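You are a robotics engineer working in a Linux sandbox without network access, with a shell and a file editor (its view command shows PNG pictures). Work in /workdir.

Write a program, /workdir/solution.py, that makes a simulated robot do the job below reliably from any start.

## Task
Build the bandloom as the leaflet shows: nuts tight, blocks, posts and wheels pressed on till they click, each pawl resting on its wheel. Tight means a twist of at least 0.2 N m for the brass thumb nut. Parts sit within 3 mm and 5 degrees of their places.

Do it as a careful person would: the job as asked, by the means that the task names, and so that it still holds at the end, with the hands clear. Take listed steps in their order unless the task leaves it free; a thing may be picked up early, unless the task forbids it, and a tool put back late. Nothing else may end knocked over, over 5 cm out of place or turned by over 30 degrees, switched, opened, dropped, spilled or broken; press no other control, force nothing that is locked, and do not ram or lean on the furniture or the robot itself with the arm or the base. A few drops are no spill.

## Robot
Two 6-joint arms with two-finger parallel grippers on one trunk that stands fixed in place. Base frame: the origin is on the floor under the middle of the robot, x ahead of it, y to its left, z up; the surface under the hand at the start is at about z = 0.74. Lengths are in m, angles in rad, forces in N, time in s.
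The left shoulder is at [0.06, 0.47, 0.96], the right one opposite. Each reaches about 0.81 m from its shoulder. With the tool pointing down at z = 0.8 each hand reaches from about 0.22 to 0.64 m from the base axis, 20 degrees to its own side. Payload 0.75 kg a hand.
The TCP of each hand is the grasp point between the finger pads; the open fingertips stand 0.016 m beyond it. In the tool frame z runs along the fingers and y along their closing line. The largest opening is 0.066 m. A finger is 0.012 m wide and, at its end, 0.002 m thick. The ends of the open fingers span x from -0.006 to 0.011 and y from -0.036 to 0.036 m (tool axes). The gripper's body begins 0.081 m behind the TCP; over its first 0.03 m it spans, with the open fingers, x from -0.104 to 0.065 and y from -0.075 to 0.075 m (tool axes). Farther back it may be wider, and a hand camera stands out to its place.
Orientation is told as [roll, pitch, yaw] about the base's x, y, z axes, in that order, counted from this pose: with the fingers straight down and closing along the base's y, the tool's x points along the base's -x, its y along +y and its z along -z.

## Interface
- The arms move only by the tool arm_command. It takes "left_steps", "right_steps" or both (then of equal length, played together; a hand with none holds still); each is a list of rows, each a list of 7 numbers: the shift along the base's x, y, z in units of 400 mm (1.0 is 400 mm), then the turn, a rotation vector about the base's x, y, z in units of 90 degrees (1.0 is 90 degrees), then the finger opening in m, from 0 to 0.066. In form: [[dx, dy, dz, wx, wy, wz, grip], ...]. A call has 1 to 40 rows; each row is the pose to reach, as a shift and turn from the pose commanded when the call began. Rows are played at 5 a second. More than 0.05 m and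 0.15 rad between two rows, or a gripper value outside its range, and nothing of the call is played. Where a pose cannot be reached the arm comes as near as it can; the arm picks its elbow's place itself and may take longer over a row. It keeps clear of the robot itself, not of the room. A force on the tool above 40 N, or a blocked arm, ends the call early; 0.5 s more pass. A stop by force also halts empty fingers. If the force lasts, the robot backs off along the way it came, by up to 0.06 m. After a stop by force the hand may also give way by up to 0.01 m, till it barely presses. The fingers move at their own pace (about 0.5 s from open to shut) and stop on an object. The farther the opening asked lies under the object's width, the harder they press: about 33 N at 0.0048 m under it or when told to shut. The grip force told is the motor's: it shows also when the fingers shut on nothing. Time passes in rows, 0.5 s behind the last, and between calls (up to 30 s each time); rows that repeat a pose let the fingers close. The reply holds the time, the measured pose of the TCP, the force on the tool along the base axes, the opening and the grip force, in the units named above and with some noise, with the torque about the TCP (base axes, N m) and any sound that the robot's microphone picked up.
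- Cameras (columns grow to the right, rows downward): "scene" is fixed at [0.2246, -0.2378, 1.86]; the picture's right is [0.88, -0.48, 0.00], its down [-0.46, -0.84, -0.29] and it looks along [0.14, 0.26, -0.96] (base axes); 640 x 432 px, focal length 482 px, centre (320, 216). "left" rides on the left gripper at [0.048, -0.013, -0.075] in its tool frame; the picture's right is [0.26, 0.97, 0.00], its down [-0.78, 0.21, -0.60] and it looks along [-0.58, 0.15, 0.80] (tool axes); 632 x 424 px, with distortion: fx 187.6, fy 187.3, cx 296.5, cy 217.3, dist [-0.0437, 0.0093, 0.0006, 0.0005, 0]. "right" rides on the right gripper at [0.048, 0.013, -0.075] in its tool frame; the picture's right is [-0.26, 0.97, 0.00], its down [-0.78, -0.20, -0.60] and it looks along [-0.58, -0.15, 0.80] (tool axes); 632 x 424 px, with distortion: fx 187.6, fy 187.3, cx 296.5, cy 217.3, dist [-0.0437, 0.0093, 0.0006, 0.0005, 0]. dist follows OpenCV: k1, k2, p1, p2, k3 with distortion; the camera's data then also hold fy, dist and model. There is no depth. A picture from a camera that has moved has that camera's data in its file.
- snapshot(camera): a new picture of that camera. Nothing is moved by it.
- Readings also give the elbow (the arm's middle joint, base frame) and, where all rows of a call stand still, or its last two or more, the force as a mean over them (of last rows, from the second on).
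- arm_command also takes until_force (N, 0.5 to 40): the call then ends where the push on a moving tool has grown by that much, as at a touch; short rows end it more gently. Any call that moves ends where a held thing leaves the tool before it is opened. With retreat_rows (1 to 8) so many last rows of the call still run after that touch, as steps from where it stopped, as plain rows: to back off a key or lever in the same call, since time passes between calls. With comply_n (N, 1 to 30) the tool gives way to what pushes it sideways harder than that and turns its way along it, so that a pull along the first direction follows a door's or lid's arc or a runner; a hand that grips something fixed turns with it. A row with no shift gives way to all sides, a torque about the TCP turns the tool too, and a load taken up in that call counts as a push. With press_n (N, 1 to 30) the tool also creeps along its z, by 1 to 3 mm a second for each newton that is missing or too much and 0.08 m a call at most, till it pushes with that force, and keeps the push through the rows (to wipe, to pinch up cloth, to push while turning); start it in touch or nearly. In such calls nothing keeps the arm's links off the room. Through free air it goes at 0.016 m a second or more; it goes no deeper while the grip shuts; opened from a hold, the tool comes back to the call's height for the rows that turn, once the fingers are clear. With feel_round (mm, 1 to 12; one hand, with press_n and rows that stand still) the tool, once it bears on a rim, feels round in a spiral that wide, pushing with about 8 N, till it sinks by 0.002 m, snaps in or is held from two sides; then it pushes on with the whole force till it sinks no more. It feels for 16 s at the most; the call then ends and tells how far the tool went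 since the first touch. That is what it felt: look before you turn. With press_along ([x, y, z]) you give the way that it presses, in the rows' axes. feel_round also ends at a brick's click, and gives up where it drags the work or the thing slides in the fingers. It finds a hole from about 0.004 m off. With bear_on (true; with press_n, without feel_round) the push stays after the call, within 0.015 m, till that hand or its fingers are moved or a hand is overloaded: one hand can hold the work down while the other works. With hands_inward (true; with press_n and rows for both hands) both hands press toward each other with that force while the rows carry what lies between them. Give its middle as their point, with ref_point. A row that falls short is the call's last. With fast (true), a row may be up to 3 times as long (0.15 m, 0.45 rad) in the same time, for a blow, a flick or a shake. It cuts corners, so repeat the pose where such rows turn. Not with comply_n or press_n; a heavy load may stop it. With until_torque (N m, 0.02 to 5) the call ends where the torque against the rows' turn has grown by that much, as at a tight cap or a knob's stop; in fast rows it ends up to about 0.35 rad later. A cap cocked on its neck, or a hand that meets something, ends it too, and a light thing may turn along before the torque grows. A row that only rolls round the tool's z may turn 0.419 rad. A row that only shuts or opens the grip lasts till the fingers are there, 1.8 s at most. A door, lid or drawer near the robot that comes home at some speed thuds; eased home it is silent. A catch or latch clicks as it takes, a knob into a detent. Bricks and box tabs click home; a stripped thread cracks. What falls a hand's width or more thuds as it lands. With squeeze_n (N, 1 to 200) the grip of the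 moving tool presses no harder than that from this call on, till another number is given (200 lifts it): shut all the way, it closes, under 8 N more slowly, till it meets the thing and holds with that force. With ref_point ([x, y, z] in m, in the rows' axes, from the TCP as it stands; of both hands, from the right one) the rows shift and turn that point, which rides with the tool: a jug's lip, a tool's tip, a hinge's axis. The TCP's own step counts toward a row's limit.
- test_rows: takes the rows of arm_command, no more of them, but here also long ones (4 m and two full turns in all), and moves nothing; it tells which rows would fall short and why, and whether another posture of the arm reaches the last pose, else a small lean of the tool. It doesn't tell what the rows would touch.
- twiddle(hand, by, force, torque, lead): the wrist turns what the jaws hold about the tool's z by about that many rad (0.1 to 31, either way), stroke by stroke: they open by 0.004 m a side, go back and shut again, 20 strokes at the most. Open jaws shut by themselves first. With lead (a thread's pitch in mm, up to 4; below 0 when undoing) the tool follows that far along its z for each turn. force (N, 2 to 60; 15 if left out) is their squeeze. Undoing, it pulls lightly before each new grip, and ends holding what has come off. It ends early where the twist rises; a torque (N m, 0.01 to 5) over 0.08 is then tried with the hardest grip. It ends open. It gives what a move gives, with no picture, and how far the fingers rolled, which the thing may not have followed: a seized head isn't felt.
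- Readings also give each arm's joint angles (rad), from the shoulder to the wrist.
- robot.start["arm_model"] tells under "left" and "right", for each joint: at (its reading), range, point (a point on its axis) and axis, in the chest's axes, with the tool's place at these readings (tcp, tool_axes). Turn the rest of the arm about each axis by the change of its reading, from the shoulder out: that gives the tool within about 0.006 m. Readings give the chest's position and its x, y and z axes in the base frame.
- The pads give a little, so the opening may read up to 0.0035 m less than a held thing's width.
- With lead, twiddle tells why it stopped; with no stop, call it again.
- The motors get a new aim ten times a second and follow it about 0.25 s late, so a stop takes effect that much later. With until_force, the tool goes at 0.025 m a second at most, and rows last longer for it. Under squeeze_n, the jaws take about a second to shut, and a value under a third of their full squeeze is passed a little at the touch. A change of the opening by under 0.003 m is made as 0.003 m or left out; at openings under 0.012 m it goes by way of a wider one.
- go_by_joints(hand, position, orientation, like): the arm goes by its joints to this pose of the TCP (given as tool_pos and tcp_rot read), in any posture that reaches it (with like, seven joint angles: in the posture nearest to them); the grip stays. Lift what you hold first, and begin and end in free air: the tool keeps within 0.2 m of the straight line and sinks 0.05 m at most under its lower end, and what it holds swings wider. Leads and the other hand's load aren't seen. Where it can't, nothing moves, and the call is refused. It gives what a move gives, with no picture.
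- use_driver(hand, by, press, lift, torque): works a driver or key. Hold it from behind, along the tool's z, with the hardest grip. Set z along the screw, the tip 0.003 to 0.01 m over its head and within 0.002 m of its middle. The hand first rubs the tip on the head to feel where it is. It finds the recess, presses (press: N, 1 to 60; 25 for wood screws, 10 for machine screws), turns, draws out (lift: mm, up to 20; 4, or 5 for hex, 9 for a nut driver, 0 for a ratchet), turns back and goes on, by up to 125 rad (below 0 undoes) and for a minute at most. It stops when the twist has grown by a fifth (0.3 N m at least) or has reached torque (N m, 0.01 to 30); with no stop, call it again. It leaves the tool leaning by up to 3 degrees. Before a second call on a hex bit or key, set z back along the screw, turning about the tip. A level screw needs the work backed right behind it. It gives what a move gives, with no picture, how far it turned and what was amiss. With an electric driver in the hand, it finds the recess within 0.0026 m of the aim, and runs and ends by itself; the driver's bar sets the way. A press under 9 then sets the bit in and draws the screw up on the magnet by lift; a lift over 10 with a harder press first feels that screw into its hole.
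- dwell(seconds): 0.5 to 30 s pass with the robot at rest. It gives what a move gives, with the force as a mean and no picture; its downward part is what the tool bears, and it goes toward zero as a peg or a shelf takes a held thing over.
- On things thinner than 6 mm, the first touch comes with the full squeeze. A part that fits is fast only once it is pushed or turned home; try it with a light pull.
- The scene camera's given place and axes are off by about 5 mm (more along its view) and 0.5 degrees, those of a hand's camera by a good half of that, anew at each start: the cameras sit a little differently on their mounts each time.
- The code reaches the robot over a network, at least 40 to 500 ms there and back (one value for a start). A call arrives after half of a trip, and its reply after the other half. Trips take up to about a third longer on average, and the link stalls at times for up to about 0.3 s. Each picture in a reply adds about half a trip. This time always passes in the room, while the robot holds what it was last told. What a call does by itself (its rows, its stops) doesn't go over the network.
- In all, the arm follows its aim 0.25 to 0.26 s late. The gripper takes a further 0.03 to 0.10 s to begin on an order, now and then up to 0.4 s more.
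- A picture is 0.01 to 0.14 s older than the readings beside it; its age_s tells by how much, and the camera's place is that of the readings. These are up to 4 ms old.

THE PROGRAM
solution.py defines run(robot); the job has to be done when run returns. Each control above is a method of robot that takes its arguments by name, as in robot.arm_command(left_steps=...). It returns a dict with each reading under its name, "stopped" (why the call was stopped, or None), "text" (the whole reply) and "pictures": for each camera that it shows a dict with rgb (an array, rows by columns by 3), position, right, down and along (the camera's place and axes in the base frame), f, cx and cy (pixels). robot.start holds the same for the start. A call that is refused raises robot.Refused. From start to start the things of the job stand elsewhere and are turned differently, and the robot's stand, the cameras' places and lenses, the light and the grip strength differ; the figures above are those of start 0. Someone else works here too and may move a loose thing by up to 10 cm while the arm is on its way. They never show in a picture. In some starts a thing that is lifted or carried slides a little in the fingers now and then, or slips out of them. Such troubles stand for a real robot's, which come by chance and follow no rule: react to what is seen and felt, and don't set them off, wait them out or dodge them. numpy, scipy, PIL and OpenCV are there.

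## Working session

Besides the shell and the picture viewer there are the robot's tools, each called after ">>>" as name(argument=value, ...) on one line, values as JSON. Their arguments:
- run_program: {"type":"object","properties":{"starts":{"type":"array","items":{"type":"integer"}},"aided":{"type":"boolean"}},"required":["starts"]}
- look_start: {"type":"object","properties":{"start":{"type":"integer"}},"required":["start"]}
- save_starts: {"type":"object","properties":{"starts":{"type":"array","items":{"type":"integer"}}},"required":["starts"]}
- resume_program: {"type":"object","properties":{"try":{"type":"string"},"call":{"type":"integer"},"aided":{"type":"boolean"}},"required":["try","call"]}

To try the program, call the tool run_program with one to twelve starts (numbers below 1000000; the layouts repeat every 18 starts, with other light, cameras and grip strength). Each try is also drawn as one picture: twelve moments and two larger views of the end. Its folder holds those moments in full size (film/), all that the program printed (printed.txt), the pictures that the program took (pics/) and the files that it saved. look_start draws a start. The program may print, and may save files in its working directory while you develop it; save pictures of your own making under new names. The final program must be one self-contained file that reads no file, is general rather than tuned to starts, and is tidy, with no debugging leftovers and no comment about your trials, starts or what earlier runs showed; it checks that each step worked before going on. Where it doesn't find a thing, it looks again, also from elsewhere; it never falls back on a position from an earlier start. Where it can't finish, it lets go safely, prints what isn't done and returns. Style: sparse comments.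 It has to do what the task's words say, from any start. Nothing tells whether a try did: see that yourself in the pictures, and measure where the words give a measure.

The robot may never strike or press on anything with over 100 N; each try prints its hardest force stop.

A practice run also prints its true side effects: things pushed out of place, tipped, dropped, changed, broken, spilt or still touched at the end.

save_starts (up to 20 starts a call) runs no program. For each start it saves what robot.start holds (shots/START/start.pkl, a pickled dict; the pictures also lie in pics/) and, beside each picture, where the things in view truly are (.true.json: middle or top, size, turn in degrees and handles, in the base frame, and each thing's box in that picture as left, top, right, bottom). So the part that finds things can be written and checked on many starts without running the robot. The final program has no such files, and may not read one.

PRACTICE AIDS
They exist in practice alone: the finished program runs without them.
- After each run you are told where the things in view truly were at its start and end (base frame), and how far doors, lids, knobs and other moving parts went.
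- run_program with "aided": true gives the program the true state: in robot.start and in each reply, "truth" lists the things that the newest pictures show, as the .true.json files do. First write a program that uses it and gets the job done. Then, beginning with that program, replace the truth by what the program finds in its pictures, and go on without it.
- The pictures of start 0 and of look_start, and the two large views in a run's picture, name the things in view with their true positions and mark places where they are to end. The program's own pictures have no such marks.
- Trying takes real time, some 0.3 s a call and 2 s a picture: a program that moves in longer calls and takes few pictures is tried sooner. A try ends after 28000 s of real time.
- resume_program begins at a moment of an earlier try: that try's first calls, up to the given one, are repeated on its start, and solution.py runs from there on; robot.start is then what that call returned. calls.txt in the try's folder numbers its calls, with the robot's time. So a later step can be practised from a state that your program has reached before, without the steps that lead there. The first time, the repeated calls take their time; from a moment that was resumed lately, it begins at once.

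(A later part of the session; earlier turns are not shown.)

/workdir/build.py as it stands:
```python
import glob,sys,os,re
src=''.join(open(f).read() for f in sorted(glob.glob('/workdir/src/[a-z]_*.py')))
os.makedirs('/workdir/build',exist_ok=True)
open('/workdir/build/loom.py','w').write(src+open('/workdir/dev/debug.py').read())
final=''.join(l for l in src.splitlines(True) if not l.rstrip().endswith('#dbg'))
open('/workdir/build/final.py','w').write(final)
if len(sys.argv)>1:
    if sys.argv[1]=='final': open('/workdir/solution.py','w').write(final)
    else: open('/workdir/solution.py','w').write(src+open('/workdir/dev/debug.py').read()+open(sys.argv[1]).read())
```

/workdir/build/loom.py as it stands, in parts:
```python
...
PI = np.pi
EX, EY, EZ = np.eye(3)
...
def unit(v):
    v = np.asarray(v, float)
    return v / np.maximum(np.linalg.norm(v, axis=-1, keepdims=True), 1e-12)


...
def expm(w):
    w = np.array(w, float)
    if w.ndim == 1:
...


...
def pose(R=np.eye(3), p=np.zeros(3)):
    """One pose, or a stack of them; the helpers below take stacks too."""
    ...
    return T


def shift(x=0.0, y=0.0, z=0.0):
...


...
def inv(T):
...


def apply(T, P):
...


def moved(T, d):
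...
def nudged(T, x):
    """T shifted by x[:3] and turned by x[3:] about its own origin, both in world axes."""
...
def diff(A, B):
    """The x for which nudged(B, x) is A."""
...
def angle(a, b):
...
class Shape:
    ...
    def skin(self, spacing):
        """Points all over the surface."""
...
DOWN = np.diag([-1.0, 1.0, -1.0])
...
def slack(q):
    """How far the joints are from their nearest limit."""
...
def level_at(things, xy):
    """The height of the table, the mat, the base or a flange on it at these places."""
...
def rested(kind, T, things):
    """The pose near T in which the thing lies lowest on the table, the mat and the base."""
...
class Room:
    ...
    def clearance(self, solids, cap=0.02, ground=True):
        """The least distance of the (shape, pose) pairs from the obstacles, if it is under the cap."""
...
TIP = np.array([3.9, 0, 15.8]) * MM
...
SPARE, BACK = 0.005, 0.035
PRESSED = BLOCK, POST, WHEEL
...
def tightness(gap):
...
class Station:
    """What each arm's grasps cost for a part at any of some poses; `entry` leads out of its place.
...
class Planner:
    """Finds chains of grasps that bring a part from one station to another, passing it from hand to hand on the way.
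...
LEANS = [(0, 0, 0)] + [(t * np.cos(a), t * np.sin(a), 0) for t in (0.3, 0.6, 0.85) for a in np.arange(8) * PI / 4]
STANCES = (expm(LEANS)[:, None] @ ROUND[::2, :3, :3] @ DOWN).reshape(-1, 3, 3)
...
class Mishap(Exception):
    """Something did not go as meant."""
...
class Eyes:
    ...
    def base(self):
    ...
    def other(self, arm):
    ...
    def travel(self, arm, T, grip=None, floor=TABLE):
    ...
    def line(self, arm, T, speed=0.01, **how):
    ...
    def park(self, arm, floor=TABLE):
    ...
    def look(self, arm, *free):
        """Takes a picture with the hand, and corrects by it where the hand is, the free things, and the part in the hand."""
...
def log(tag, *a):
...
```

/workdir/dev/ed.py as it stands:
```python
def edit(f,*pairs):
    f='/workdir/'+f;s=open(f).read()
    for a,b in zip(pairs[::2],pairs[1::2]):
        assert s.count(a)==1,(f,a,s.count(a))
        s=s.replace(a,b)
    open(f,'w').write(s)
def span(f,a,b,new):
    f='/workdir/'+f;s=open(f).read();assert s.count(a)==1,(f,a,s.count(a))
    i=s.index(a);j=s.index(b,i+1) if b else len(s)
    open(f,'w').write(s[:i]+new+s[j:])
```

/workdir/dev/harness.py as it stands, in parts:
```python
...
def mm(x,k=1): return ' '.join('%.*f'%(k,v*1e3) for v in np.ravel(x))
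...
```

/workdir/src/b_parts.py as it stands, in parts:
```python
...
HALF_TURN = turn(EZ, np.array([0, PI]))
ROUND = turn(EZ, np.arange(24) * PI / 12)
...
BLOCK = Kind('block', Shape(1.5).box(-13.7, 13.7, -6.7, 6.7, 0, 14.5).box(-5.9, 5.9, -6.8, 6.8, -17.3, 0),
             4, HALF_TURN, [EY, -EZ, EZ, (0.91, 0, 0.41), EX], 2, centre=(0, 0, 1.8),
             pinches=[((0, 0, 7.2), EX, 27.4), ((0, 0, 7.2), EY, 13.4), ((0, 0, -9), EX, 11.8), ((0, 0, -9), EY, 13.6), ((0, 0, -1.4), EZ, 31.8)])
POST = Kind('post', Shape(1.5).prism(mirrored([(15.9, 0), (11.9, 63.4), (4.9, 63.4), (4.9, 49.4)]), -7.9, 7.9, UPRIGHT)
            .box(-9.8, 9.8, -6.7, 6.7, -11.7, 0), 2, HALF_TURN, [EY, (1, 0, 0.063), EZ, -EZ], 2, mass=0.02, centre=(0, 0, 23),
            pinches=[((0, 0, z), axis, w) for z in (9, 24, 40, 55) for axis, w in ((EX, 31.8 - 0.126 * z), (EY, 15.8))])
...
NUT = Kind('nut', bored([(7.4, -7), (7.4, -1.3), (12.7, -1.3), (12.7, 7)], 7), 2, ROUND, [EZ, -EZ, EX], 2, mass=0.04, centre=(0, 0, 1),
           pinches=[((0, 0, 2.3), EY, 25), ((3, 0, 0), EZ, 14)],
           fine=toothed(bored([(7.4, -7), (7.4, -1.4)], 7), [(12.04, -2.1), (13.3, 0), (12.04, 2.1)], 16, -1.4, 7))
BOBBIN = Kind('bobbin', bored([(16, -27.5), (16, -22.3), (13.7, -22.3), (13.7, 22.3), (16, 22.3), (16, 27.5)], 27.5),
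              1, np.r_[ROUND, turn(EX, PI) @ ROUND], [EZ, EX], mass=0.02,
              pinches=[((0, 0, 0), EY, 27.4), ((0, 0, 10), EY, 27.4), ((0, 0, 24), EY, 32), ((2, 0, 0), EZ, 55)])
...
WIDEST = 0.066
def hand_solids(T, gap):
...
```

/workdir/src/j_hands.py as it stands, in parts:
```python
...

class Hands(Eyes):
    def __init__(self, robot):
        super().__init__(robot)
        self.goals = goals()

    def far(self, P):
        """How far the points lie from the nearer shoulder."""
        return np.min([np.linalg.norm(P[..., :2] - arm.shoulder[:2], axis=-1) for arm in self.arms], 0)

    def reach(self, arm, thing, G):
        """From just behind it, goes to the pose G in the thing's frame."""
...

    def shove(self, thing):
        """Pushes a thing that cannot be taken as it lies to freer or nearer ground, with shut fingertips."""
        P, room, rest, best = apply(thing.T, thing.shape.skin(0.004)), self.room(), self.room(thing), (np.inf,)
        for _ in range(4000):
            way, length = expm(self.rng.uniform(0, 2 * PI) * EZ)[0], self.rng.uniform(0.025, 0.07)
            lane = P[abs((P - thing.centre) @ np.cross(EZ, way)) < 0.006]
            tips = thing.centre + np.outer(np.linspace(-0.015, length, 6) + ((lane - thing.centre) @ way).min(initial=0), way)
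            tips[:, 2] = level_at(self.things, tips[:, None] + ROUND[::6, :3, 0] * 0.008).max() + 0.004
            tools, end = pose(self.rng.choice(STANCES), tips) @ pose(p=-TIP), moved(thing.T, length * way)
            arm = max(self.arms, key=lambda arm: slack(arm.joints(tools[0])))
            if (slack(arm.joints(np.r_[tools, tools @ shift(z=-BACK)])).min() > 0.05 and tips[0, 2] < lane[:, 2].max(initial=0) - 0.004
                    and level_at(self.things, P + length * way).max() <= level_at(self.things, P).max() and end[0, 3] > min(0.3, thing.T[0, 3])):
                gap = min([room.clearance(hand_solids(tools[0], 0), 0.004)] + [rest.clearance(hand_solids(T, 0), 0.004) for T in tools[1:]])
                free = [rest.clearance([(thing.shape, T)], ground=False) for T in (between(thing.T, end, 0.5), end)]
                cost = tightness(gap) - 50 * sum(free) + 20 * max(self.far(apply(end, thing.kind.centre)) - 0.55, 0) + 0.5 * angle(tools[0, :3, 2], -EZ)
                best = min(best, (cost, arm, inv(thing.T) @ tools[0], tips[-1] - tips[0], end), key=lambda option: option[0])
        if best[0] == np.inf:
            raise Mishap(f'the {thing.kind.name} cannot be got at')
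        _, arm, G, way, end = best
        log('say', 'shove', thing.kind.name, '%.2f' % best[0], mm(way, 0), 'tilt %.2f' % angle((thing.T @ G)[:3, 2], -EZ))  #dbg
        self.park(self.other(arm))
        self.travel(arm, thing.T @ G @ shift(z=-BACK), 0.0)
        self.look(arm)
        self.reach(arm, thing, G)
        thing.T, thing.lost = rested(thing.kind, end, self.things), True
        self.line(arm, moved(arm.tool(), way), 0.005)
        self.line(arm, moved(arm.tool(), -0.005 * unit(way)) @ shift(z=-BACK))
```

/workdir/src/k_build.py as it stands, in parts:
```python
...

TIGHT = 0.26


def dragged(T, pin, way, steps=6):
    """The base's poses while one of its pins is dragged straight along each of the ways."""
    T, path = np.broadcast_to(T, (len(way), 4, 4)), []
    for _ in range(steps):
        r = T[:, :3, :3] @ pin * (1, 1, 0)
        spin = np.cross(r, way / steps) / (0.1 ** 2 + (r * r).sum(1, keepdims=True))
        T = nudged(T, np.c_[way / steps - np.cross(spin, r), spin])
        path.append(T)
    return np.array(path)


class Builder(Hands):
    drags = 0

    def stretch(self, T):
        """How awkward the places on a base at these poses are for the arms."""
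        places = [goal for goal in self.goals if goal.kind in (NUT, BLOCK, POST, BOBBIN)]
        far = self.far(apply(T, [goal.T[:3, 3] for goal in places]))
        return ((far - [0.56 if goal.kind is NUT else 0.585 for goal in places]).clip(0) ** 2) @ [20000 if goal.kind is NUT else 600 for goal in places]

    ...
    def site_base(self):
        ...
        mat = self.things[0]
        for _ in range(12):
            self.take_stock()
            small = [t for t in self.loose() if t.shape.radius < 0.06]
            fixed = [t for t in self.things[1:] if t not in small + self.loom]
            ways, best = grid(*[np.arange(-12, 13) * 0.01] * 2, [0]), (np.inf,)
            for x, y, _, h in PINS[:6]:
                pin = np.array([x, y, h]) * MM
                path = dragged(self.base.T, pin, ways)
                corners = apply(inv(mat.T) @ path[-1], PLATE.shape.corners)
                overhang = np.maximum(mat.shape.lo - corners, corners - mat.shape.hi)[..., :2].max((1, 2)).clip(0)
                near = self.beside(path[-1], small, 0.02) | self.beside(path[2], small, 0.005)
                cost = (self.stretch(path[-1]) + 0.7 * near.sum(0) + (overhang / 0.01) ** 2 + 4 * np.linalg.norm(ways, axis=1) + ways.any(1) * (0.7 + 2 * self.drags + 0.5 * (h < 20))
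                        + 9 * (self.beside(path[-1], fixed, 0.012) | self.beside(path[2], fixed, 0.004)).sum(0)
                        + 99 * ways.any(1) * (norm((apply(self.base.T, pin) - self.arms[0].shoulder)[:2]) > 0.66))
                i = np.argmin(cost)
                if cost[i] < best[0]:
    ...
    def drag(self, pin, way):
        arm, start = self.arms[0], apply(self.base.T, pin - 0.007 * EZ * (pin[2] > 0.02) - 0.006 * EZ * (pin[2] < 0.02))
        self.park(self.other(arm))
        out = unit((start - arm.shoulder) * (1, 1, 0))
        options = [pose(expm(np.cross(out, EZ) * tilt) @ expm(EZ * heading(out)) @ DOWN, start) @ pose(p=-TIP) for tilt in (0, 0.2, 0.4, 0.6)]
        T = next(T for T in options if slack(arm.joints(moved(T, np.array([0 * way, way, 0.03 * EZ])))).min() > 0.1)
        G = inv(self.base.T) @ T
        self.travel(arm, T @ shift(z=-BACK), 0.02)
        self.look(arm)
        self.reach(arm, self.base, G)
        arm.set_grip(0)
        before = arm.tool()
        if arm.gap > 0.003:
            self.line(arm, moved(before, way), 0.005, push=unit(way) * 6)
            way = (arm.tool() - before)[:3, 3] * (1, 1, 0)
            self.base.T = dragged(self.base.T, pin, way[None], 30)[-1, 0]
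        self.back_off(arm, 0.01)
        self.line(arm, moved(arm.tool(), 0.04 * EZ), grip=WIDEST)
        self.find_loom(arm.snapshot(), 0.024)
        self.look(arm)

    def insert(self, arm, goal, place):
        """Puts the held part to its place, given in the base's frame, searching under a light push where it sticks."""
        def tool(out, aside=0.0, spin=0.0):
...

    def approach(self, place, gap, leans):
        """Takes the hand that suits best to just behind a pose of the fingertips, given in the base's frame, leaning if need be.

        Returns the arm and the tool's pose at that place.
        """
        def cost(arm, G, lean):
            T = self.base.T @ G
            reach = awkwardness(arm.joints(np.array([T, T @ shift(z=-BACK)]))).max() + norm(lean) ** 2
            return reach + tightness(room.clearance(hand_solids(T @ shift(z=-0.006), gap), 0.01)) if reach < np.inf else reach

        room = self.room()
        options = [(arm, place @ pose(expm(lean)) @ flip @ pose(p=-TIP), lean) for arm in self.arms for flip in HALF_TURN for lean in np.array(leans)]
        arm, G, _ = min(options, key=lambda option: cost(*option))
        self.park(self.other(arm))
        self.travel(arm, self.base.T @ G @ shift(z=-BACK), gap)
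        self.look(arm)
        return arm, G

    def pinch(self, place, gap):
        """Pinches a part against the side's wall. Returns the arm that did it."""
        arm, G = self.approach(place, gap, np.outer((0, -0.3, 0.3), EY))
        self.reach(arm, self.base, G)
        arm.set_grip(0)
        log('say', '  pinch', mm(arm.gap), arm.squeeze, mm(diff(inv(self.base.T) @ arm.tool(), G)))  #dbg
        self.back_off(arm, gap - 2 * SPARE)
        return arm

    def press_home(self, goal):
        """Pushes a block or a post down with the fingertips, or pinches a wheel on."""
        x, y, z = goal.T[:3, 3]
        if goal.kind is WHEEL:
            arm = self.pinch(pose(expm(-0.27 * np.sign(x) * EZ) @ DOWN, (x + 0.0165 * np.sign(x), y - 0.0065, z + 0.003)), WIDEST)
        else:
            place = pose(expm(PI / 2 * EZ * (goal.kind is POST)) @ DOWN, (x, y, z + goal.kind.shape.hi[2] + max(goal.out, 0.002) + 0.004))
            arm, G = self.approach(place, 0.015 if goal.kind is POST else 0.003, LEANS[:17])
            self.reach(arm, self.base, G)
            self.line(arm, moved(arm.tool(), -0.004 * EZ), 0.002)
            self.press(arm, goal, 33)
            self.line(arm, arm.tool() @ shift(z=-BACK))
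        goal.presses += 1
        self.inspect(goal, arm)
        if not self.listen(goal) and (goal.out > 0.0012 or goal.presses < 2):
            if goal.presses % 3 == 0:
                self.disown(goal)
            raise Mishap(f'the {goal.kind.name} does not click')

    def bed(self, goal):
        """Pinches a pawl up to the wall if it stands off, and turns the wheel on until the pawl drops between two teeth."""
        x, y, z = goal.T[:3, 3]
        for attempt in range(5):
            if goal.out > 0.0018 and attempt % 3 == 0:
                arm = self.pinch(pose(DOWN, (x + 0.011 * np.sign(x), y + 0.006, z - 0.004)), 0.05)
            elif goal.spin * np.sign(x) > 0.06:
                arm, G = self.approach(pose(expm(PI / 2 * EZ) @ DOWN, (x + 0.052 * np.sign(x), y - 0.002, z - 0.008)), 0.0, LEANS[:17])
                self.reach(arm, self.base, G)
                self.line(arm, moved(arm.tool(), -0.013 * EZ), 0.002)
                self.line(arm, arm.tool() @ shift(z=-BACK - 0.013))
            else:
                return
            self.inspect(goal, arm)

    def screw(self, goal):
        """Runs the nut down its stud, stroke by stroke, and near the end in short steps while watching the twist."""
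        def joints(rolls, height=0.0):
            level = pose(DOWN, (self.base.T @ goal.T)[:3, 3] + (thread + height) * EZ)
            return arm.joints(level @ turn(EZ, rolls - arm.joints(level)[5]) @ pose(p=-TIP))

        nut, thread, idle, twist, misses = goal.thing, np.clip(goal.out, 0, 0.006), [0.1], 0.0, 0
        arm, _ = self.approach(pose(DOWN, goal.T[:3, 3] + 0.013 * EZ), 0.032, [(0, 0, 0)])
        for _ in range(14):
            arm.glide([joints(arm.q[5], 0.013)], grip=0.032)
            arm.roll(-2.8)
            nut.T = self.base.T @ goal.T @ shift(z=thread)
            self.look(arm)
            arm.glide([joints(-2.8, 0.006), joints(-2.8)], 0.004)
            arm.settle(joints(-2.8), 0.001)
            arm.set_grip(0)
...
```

```bash
cd /workdir; python - <<'E'
import sys;sys.path.insert(0,'dev')
from ed import *
span('src/j_hands.py',"    def shove(self, thing):",None,'''    def shove(self, thing):
        """Pushes a thing that cannot be taken as it lies to where it can, with shut fingertips."""
        kind, P, room, rest = thing.kind, apply(thing.T, thing.shape.skin(0.004)), self.room(), self.room(thing)
        planner, centre, options = Planner(self.arms, kind, room, []), pose(p=thing.centre), []
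        for _ in range(6000):
            way, length = expm(self.rng.uniform(0, 2 * PI) * EZ)[0], self.rng.uniform(0.02, 0.06)
            lane = P[abs((P - self.rng.choice(P)) @ np.cross(EZ, way)) < 0.005]
            touch = lane[np.argmin(lane @ way)]
            tips = touch + np.outer(np.linspace(-self.rng.uniform(0.012, 0.035), length, 6), way)
            tips[:, 2] = level_at(self.things, tips[:, None] + ROUND[::6, :3, 0] * 0.008).max() + 0.004
            tools = pose(self.rng.choice(STANCES), tips) @ pose(p=-TIP)
            arm = max(self.arms, key=lambda arm: slack(arm.joints(tools[0])))
            if len(options) < 150 and slack(arm.joints(np.r_[tools, tools @ shift(z=-BACK)])).min() > 0.05 and tips[0, 2] < lane[:, 2].max() - 0.004:
                path = dragged(centre, touch - thing.centre, length * way[None], 0.5 * kind.shape.radius)[:, 0] @ inv(centre) @ thing.T
                gap = min([room.clearance(hand_solids(tools[0], 0), 0.004)] + [rest.clearance(hand_solids(T, 0), 0.004) for T in tools[1:]])
                free = [rest.clearance([(kind.shape, T)], ground=False) for T in path[1::2]]
                ground = level_at(self.things, apply(path[-1] @ inv(thing.T), P))
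                if gap > 0.001 and min(free) > -0.001 and ground.mean() < level_at(self.things, P).mean() + 0.001 and path[-1, 0, 3] > 0.28:
                    end = rested(kind, path[-1], self.things)
                    cost = min(Station(planner, end @ kind.same, rest, 0.03 * EZ).cost.min(), 2) + 10 * max(self.far(apply(end, kind.centre)) - 0.55, 0)
                    options.append((cost + tightness(gap) - 50 * free[-1] + 3 * length, arm, inv(thing.T) @ tools[0], tips[-1] - tips[0], end))
        if not options:
            raise Mishap(f'the {kind.name} cannot be got at')
        cost, arm, G, way, end = min(options, key=lambda option: option[0])
        log('say', 'shove', kind.name, len(options), '%.2f' % cost, mm(way, 0), 'tilt %.2f' % angle((thing.T @ G)[:3, 2], -EZ), mm(diff(end, thing.T), 0))  #dbg
        self.park(self.other(arm))
        self.travel(arm, thing.T @ G @ shift(z=-BACK), 0.0)
        self.look(arm)
        self.reach(arm, thing, G)
        thing.T, thing.lost = end, True
        self.line(arm, moved(arm.tool(), way), 0.005)
        self.line(arm, moved(arm.tool(), -0.005 * unit(way)) @ shift(z=-BACK))
''')
span('src/k_build.py',"def dragged(T, pin, way, steps=6):","class Builder","")
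edit('src/k_build.py',"TIGHT = 0.26\n\n\n","TIGHT = 0.26\n\n\n","dragged(self.base.T, pin, ways)","dragged(self.base.T, pin, ways, 0.1)","dragged(self.base.T, pin, way[None], 30)","dragged(self.base.T, pin, way[None], 0.1, 30)")
edit('src/j_hands.py',"class Hands(Eyes):",'''def dragged(T, point, ways, girth, steps=6):
    """The poses of a thing with that radius of gyration, while one of its points is dragged straight along each of the ways."""
    T, path = np.broadcast_to(T, (len(ways), 4, 4)), []
    for _ in range(steps):
        r = T[:, :3, :3] @ point * (1, 1, 0)
        spin = np.cross(r, ways / steps) / (girth ** 2 + (r * r).sum(1, keepdims=True))
        T = nudged(T, np.c_[ways / steps - np.cross(spin, r), spin])
        path.append(T)
    return np.array(path)


class Hands(Eyes):''')
E
python build.py dev/x_j.py; cd dev; (python dry.py 17 > /tmp/o1.txt 2>&1 &  python dry.py 3 4 > /tmp/o2.txt 2>&1; wait); cat /tmp/o1.txt /tmp/o2.txt; grep -h "aside\|^\S* site\|shove\|plan post" /tmp/dry17.txt; grep -B6 -m2 "NOROUTE" /tmp/dry9.txt | cut -c1-250
```

```text
17 41s 803 6080 196 base [0.471 0.204] 175 str 0.7 site 3 closes 34 oor 0 ['no way to move the post', 'no way to move the post']
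3 35s 783 5683 189 base [0.473 0.214] -95 str 0.3 site 3 closes 32 oor 0 []
4 34s 819 6152 205 base [0.445 0.171] -97 str 0.4 site 5 closes 36 oor 0 []
[0] site 3.1326633760397 -70 34 8 -20 -40 0 stretch 0.5989993200053797 0.7083637382129225 ['post']
[0] aside [ 0.4724 -0.31  ] 40.5 0.09 0.74
[0] plan post 0.4 ['R27']
[0] plan post 0.1 ['R27']
[0] site 2.4326633760396996 -70 34 8 -20 -40 0 stretch 0.5989993200053797 0.7083637382129225 []
[0] site 1.039051411171076 -70 -76 8 0 0 0 stretch 0.7182678319417758 0.7182678319417758 []
[0] plan post 2.2 ['R31', 'L27']
[0] plan post 2.1 ['R31', 'L27']
[0] plan post 0.0 ['L27']
[0] plan post 12.0 []
[0] plan post 12.0 []
[0] aside [ 0.5324 -0.325 ] 58.9 0.10 0.74
[0] plan post 12.0 []
[0] shove post 55 1.28 27 53 0 tilt 0.60 35 18 -4 -213 -266 -954
[0] plan post 5.2 ['R25', 'L31']
[0] plan post 3.9 ['R25', 'L31']
[0] plan post 1.0 ['L31']
[0]   hover -0.0 -16.6 -0.0 -0.0 0.0 0.0
[0]   tap -0.0 -11.6 -0.0 -0.0 0.0 0.0 [-0.3 -0.1 -0.4]
[0]   tap -0.0 -6.6 -0.0 -0.0 0.0 0.0 [-0.3 -0.1 -0.4]
[0]   tap -0.0 -1.6 -0.0 -0.0 0.0 0.0 [-0.3 -0.1 -0.4]
[0]   tap -0.0 2.5 -0.0 -0.0 0.0 0.0 [-0.3 -0.1 -0.4]
[0]   in -0.0 2.5 -0.0 -0.0 0.0 0.0
[0] NOROUTE slack -0.34 clear [0.02, 0.02, 0.02, 0.02] [0.02, 0.02, 0.012, 0.02] [-1.1 -0.3  2.1  0.   1.4  0. ] [-0.6  1.2  0.2  0.   1.7 -0.2]
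[0] MISHAP no way for the left arm
[0] NOROUTE slack -0.34 clear [0.02, 0.02, 0.02, 0.02] [0.02, 0.02, 0.012, 0.02] [-1.1 -0.3  2.1  0.   1.4  0. ] [-0.6  1.2  0.2  0.   1.7 -0.2]
```

```bash
cd /workdir; python - <<'E'
import sys;sys.path.insert(0,'dev')
from ed import *
edit('src/k_build.py','''    def approach(self, place, gap, leans):
        """Takes the hand that suits best to just behind a pose of the fingertips, given in the base's frame, leaning if need be.
''','''    def approach(self, places, gap, leans):
        """Takes the hand that suits best to just behind one of the fingertips' poses, given in the base's frame, leaning if need be.
''',
"""        options = [(arm, place @ pose(expm(lean)) @ flip @ pose(p=-TIP), lean) for arm in self.arms for flip in HALF_TURN for lean in np.array(leans)]
""","""        options = [(arm, place @ pose(expm(lean)) @ flip @ pose(p=-TIP), lean)
                   for place, arm, flip, lean in itertools.product(places, self.arms, HALF_TURN, np.array(leans))]
""",
"def pinch(self, place, gap):","def pinch(self, places, gap):","self.approach(place, gap, np.outer((0, -0.3, 0.3), EY))","self.approach(places, gap, np.outer(np.arange(-3, 4) * 0.27, EY))",
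"self.pinch(pose(expm(-0.27 * np.sign(x) * EZ) @ DOWN, (x + 0.0165 * np.sign(x), y - 0.0065, z + 0.003)), WIDEST)",
"self.pinch([pose(expm(-0.27 * s * EZ) @ DOWN, (x + 0.0165 * s, y - 0.0065, z + 0.003)) for s in (np.sign(x), -np.sign(x))], WIDEST)",
"self.approach(place, 0.015","self.approach([place], 0.015",
"self.pinch(pose(DOWN, (x + 0.011 * np.sign(x), y + 0.006, z - 0.004)), 0.05)","self.pinch([pose(DOWN, (x + 0.011 * np.sign(x), y + 0.006, z - 0.004))], 0.05)",
"self.approach(pose(expm(PI / 2 * EZ) @ DOWN, (x + 0.052 * np.sign(x), y - 0.002, z - 0.008)), 0.0, LEANS[:17])","self.approach([pose(expm(PI / 2 * EZ) @ DOWN, (x + 0.052 * np.sign(x), y - 0.002, z - 0.008))], 0.0, LEANS[:17])",
"self.approach(pose(DOWN, goal.T[:3, 3] + 0.013 * EZ), 0.032","self.approach([pose(DOWN, goal.T[:3, 3] + 0.013 * EZ)], 0.032",
"if goal.kind in (NUT, BLOCK, POST, BOBBIN)]","if goal.kind in (NUT, BOBBIN, *PRESSED)]",
"""        self.park(self.other(arm))
        self.travel(arm, self.base.T @ G @ shift(z=-BACK), gap)
""","""        log('say', '  approach', arm.side, '%.2f' % cost(arm, G, _), _, mm(apply(G, TIP), 0))  #dbg
        self.park(self.other(arm))
        self.travel(arm, self.base.T @ G @ shift(z=-BACK), gap)
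""")
E
python build.py dev/x_j.py; cd dev; (python dry.py 9 5 13 > /tmp/o1.txt 2>&1 &  python dry.py 17 10 14 > /tmp/o2.txt 2>&1; wait); cat /tmp/o1.txt /tmp/o2.txt; grep -h "approach" /tmp/dry9.txt /tmp/dry5.txt | cut -c1-100
```

```text
9 48s 806 5922 199 base [0.482 0.197] -6 str 6.0 site 4 closes 35 oor 0 ['no way for the left arm']
5 34s 812 6113 202 base [0.426 0.094] -90 str 2.6 site 5 closes 35 oor 0 []
13 36s 784 5788 190 base [0.497 0.215] -95 str 1.4 site 3 closes 32 oor 0 ['no way for the left arm']
17 42s 803 6078 196 base [0.471 0.204] 175 str 0.7 site 3 closes 34 oor 0 ['no way to move the post', 'no way to move the post']
10 35s 825 6302 206 base [0.481 0.215] -95 str 0.5 site 4 closes 37 oor 0 []
14 35s 803 6013 199 base [0.434 0.107] -92 str 3.0 site 5 closes 34 oor 0 []
[0]   approach left 0.00 [0 0 0] 0 19 30
[0]   approach left 0.00 [0 0 0] 0 -61 30
[0]   approach left 0.00 [0. 0. 0.] -115 61 95
[0]   approach left 0.11 [-0.  -0.3  0. ] 115 61 95
[0]   approach left 0.00 [0. 0. 0.] -115 -103 95
[0]   approach left 0.41 [-0.  -0.6  0. ] 115 -103 95
[0]   approach left 0.11 [0. 0. 0.] -132 -120 54
[0]   approach left 0.64 [-0.   -0.54 -0.  ] 98 -120 54
[0]   approach left 0.02 [0. 0. 0.] -93 -111 75
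[0]   approach left 0.16 [-0.  -0.3  0. ] -134 -119 72
[0]   approach left 0.31 [-0.   -0.54 -0.  ] 93 -111 76
[0]   approach left inf [0. 0. 0.] 134 -119 72
[0]   approach left 0.00 [0. 0. 0.] 0 61 119
[0]   approach left 0.04 [0. 0. 0.] 0 -103 119
[0]   approach left 0.00 [0 0 0] 0 19 30
[0]   approach left 0.00 [0 0 0] 0 -61 30
[0]   approach left 0.00 [0. 0. 0.] -115 61 95
[0]   approach right 0.11 [-0.2121  0.2121  0.    ] 115 61 95
[0]   approach left 0.00 [0. 0. 0.] -115 -103 95
[0]   approach left 0.00 [0. 0. 0.] 115 -103 95
[0]   approach left 0.11 [0. 0. 0.] -132 -120 54
[0]   approach right 0.10 [0. 0. 0.] 132 -120 54
[0]   approach left 0.02 [0. 0. 0.] -93 -111 75
[0]   approach left 0.16 [-0.  -0.3  0. ] -134 -119 72
[0]   approach left 0.02 [0. 0. 0.] 93 -111 75
[0]   approach left 0.16 [-0.  -0.3  0. ] 134 -119 72
[0]   approach left 0.10 [-0.  -0.3  0. ] 0 61 119
[0]   approach left 0.00 [0. 0. 0.] 0 -103 119
```

```bash
cd /workdir; sed -i 's/z - 0.008))\], 0.0, LEANS\[:17\])/z - 0.008))], 0.0, LEANS)/' src/k_build.py; python build.py final >/dev/null; python dev/undef.py; python build.py dev/x_j.py; free -m; df -h /workdir | tail -1; cat dev/st.py dev/tr.sh dev/sq.py dev/zz.py dev/fv.py dev/pl.py dev/ck.py
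```

```text
undefined set() unused set() set() lines 2485
               total        used        free      shared  buff/cache   available
Mem:            3984         398        3148          13         686        3586
Swap:              0           0           0
/dev/vda        252G  8.8G   73G  11% /
# st.py RUN... : per kind, what the insertions looked like
import sys,glob,re,numpy as np,collections
R=collections.defaultdict(list)
for run in sys.argv[1:]:
  for d in sorted(glob.glob('/workdir/runs/%03d_*'%int(run))):
    s=d.split('start')[1];kind=None;n=0
    for l in open(d+'/trace.txt'):
        w=l.split()
        if len(w)<2: continue
        if w[1]=='plan': kind=w[2];n=0;h=np.zeros(3);tap=None
        elif w[1] in('spiral','felt'): n+=1;tap=w[2:5]
        elif w[1]=='tap': tap=w[2:5]
        elif w[1]=='placed' and tap: R[kind].append((s,w[0],n,[float(x) for x in tap],[float(x) for x in w[2:8]],float(w[8])))
for k,l in R.items():
    ok=[x for x in l if x[5]>.4];t=np.array([x[3] for x in ok]);p=np.array([x[4] for x in ok])
    print('%-7s n %d searches'%(k,len(l)),''.join('%x'%min(15,x[2]) for x in l),'tap',np.median(t,0).round(1),t.std(0).round(1),'placed',np.median(p[:,:3],0).round(1),p[:,:3].std(0).round(1),'fit',np.percentile([x[5] for x in l],[10,50]).round(2),'| low:',' '.join('%s%s%.2f'%(x[0],x[1],x[5]) for x in l if x[5]<.45))
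#!/bin/bash
# tr.sh RUN [grep-pattern] : trace of the newest (or given) run
d=$(ls -d /workdir/runs/${1:-*}* | tail -1); [ -z "$1" ] && d=$(ls -d /workdir/runs/* | tail -1)
echo $d; grep -E "${2:-.}" $d/trace.txt | cut -c1-${3:-170}
# sq.py RUN [kinds] : the depth left after each step of the insertions that needed a search
import sys,glob
for d in sorted(glob.glob('/workdir/runs/%03d_*'%int(sys.argv[1]))):
    s=d.split('start')[1];seq=[]
    if len(sys.argv)>3 and s in sys.argv[3].split(','): continue
    for l in open(d+'/trace.txt'):
        w=l.split()
        if len(w)<2: continue
        if w[1]=='plan': kind=w[2];seq=[]
        elif w[1] in('spiral','felt','tap','hover','last'): seq.append({'tap':'','hover':'h','last':'L'}.get(w[1],w[1][0].upper())+'%.0f'%(-float(w[3]) if kind in('wheel','pawl') else float(w[4])))
        elif (w[1]=='placed' or w[1]=='MISHAP') and seq:
            if sum(x[0] in 'SF' for x in seq)>=int(sys.argv[2]): print(s,w[0],kind,' '.join(seq)[:150],w[1][0])
            seq=[]
# zz.py RUN:start:n ... : zoom around the tool tip, plain and overlaid
from z import *
r=int(os.environ.get('R',70));ims=[]
for a in sys.argv[1:]:
    run,s,n=a.split(':');ims.append(zoom(run+':'+s,int(n),r,int(os.environ.get('W',300))/2/r,gamma=.75))
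mont([i[0] for i in ims]+[i[1] for i in ims],'/tmp/a.png',len(ims))
# fv.py RUN:start:n ... : whole hand pictures with everything overlaid
from ck import *
ims=[]
for a in sys.argv[1:]:
    run,s,n=a.split(':');d=glob.glob('/workdir/runs/%03d_start%s'%(int(run),s))[0]
    n=min((int(f[-8:-4]) for f in glob.glob(d+'/look*.pkl')),key=lambda m:abs(m-int(n)));job,v=look(run+':'+s,n)
    ims.append(label(overlay(v,job.things,float(os.environ.get('K',1.2)),scenery=job.scenery(),gamma=.9),n))
mont(ims,'/tmp/a.png',2)
# pl.py RUN a b : readings of calls
import sys,pickle,glob,numpy as np
r=sys.argv[1].split(':');d=[x for x in sorted(glob.glob('/workdir/runs/%03d_*'%int(r[0]))) if len(r)==1 or x.endswith('start'+r[1])][0]
L=pickle.load(open(d+'/log.pkl','rb'))
C=[l.split() for l in open(d+'/calls.txt') if l[0].isdigit()];t=np.array([float(c[1]) for c in C])
for x in L:
    if x[0]!='play': continue
    _,side,aim,q,R=x;n=int(C[np.argmin(abs(t-R['clock']))][0])
    if int(sys.argv[2])<=n<=int(sys.argv[3]):
        k=side+'_';print(n,side[0],'q6 %.2f'%q[5],'p',*['%.1f'%(v*1e3) for v in R[k+'tool_pos']],'F',*['%.0f'%v for v in R[k+'contact_force']],'M %.2f'%R[k+'ft_torque'][2],'gap %.1f'%(R[k+'finger_gap']*1e3),(R['stopped'] or '')[:30])
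from lib import *
import loom,io,glob,os
exec(open('/workdir/dev/harness.py').read().replace("open('trace.txt','a')","sys.stdout"),loom.__dict__)
from loom import *
def look(run,n):
    d=glob.glob('/workdir/runs/%03d_*'%int(str(run).split(':')[0]));d=d[0] if ':' not in str(run) else [x for x in d if x.endswith('start'+run.split(':')[1])][0]
    return loom.undump('%s/look%04d.pkl'%(d,n))
mm=loom.mm
```

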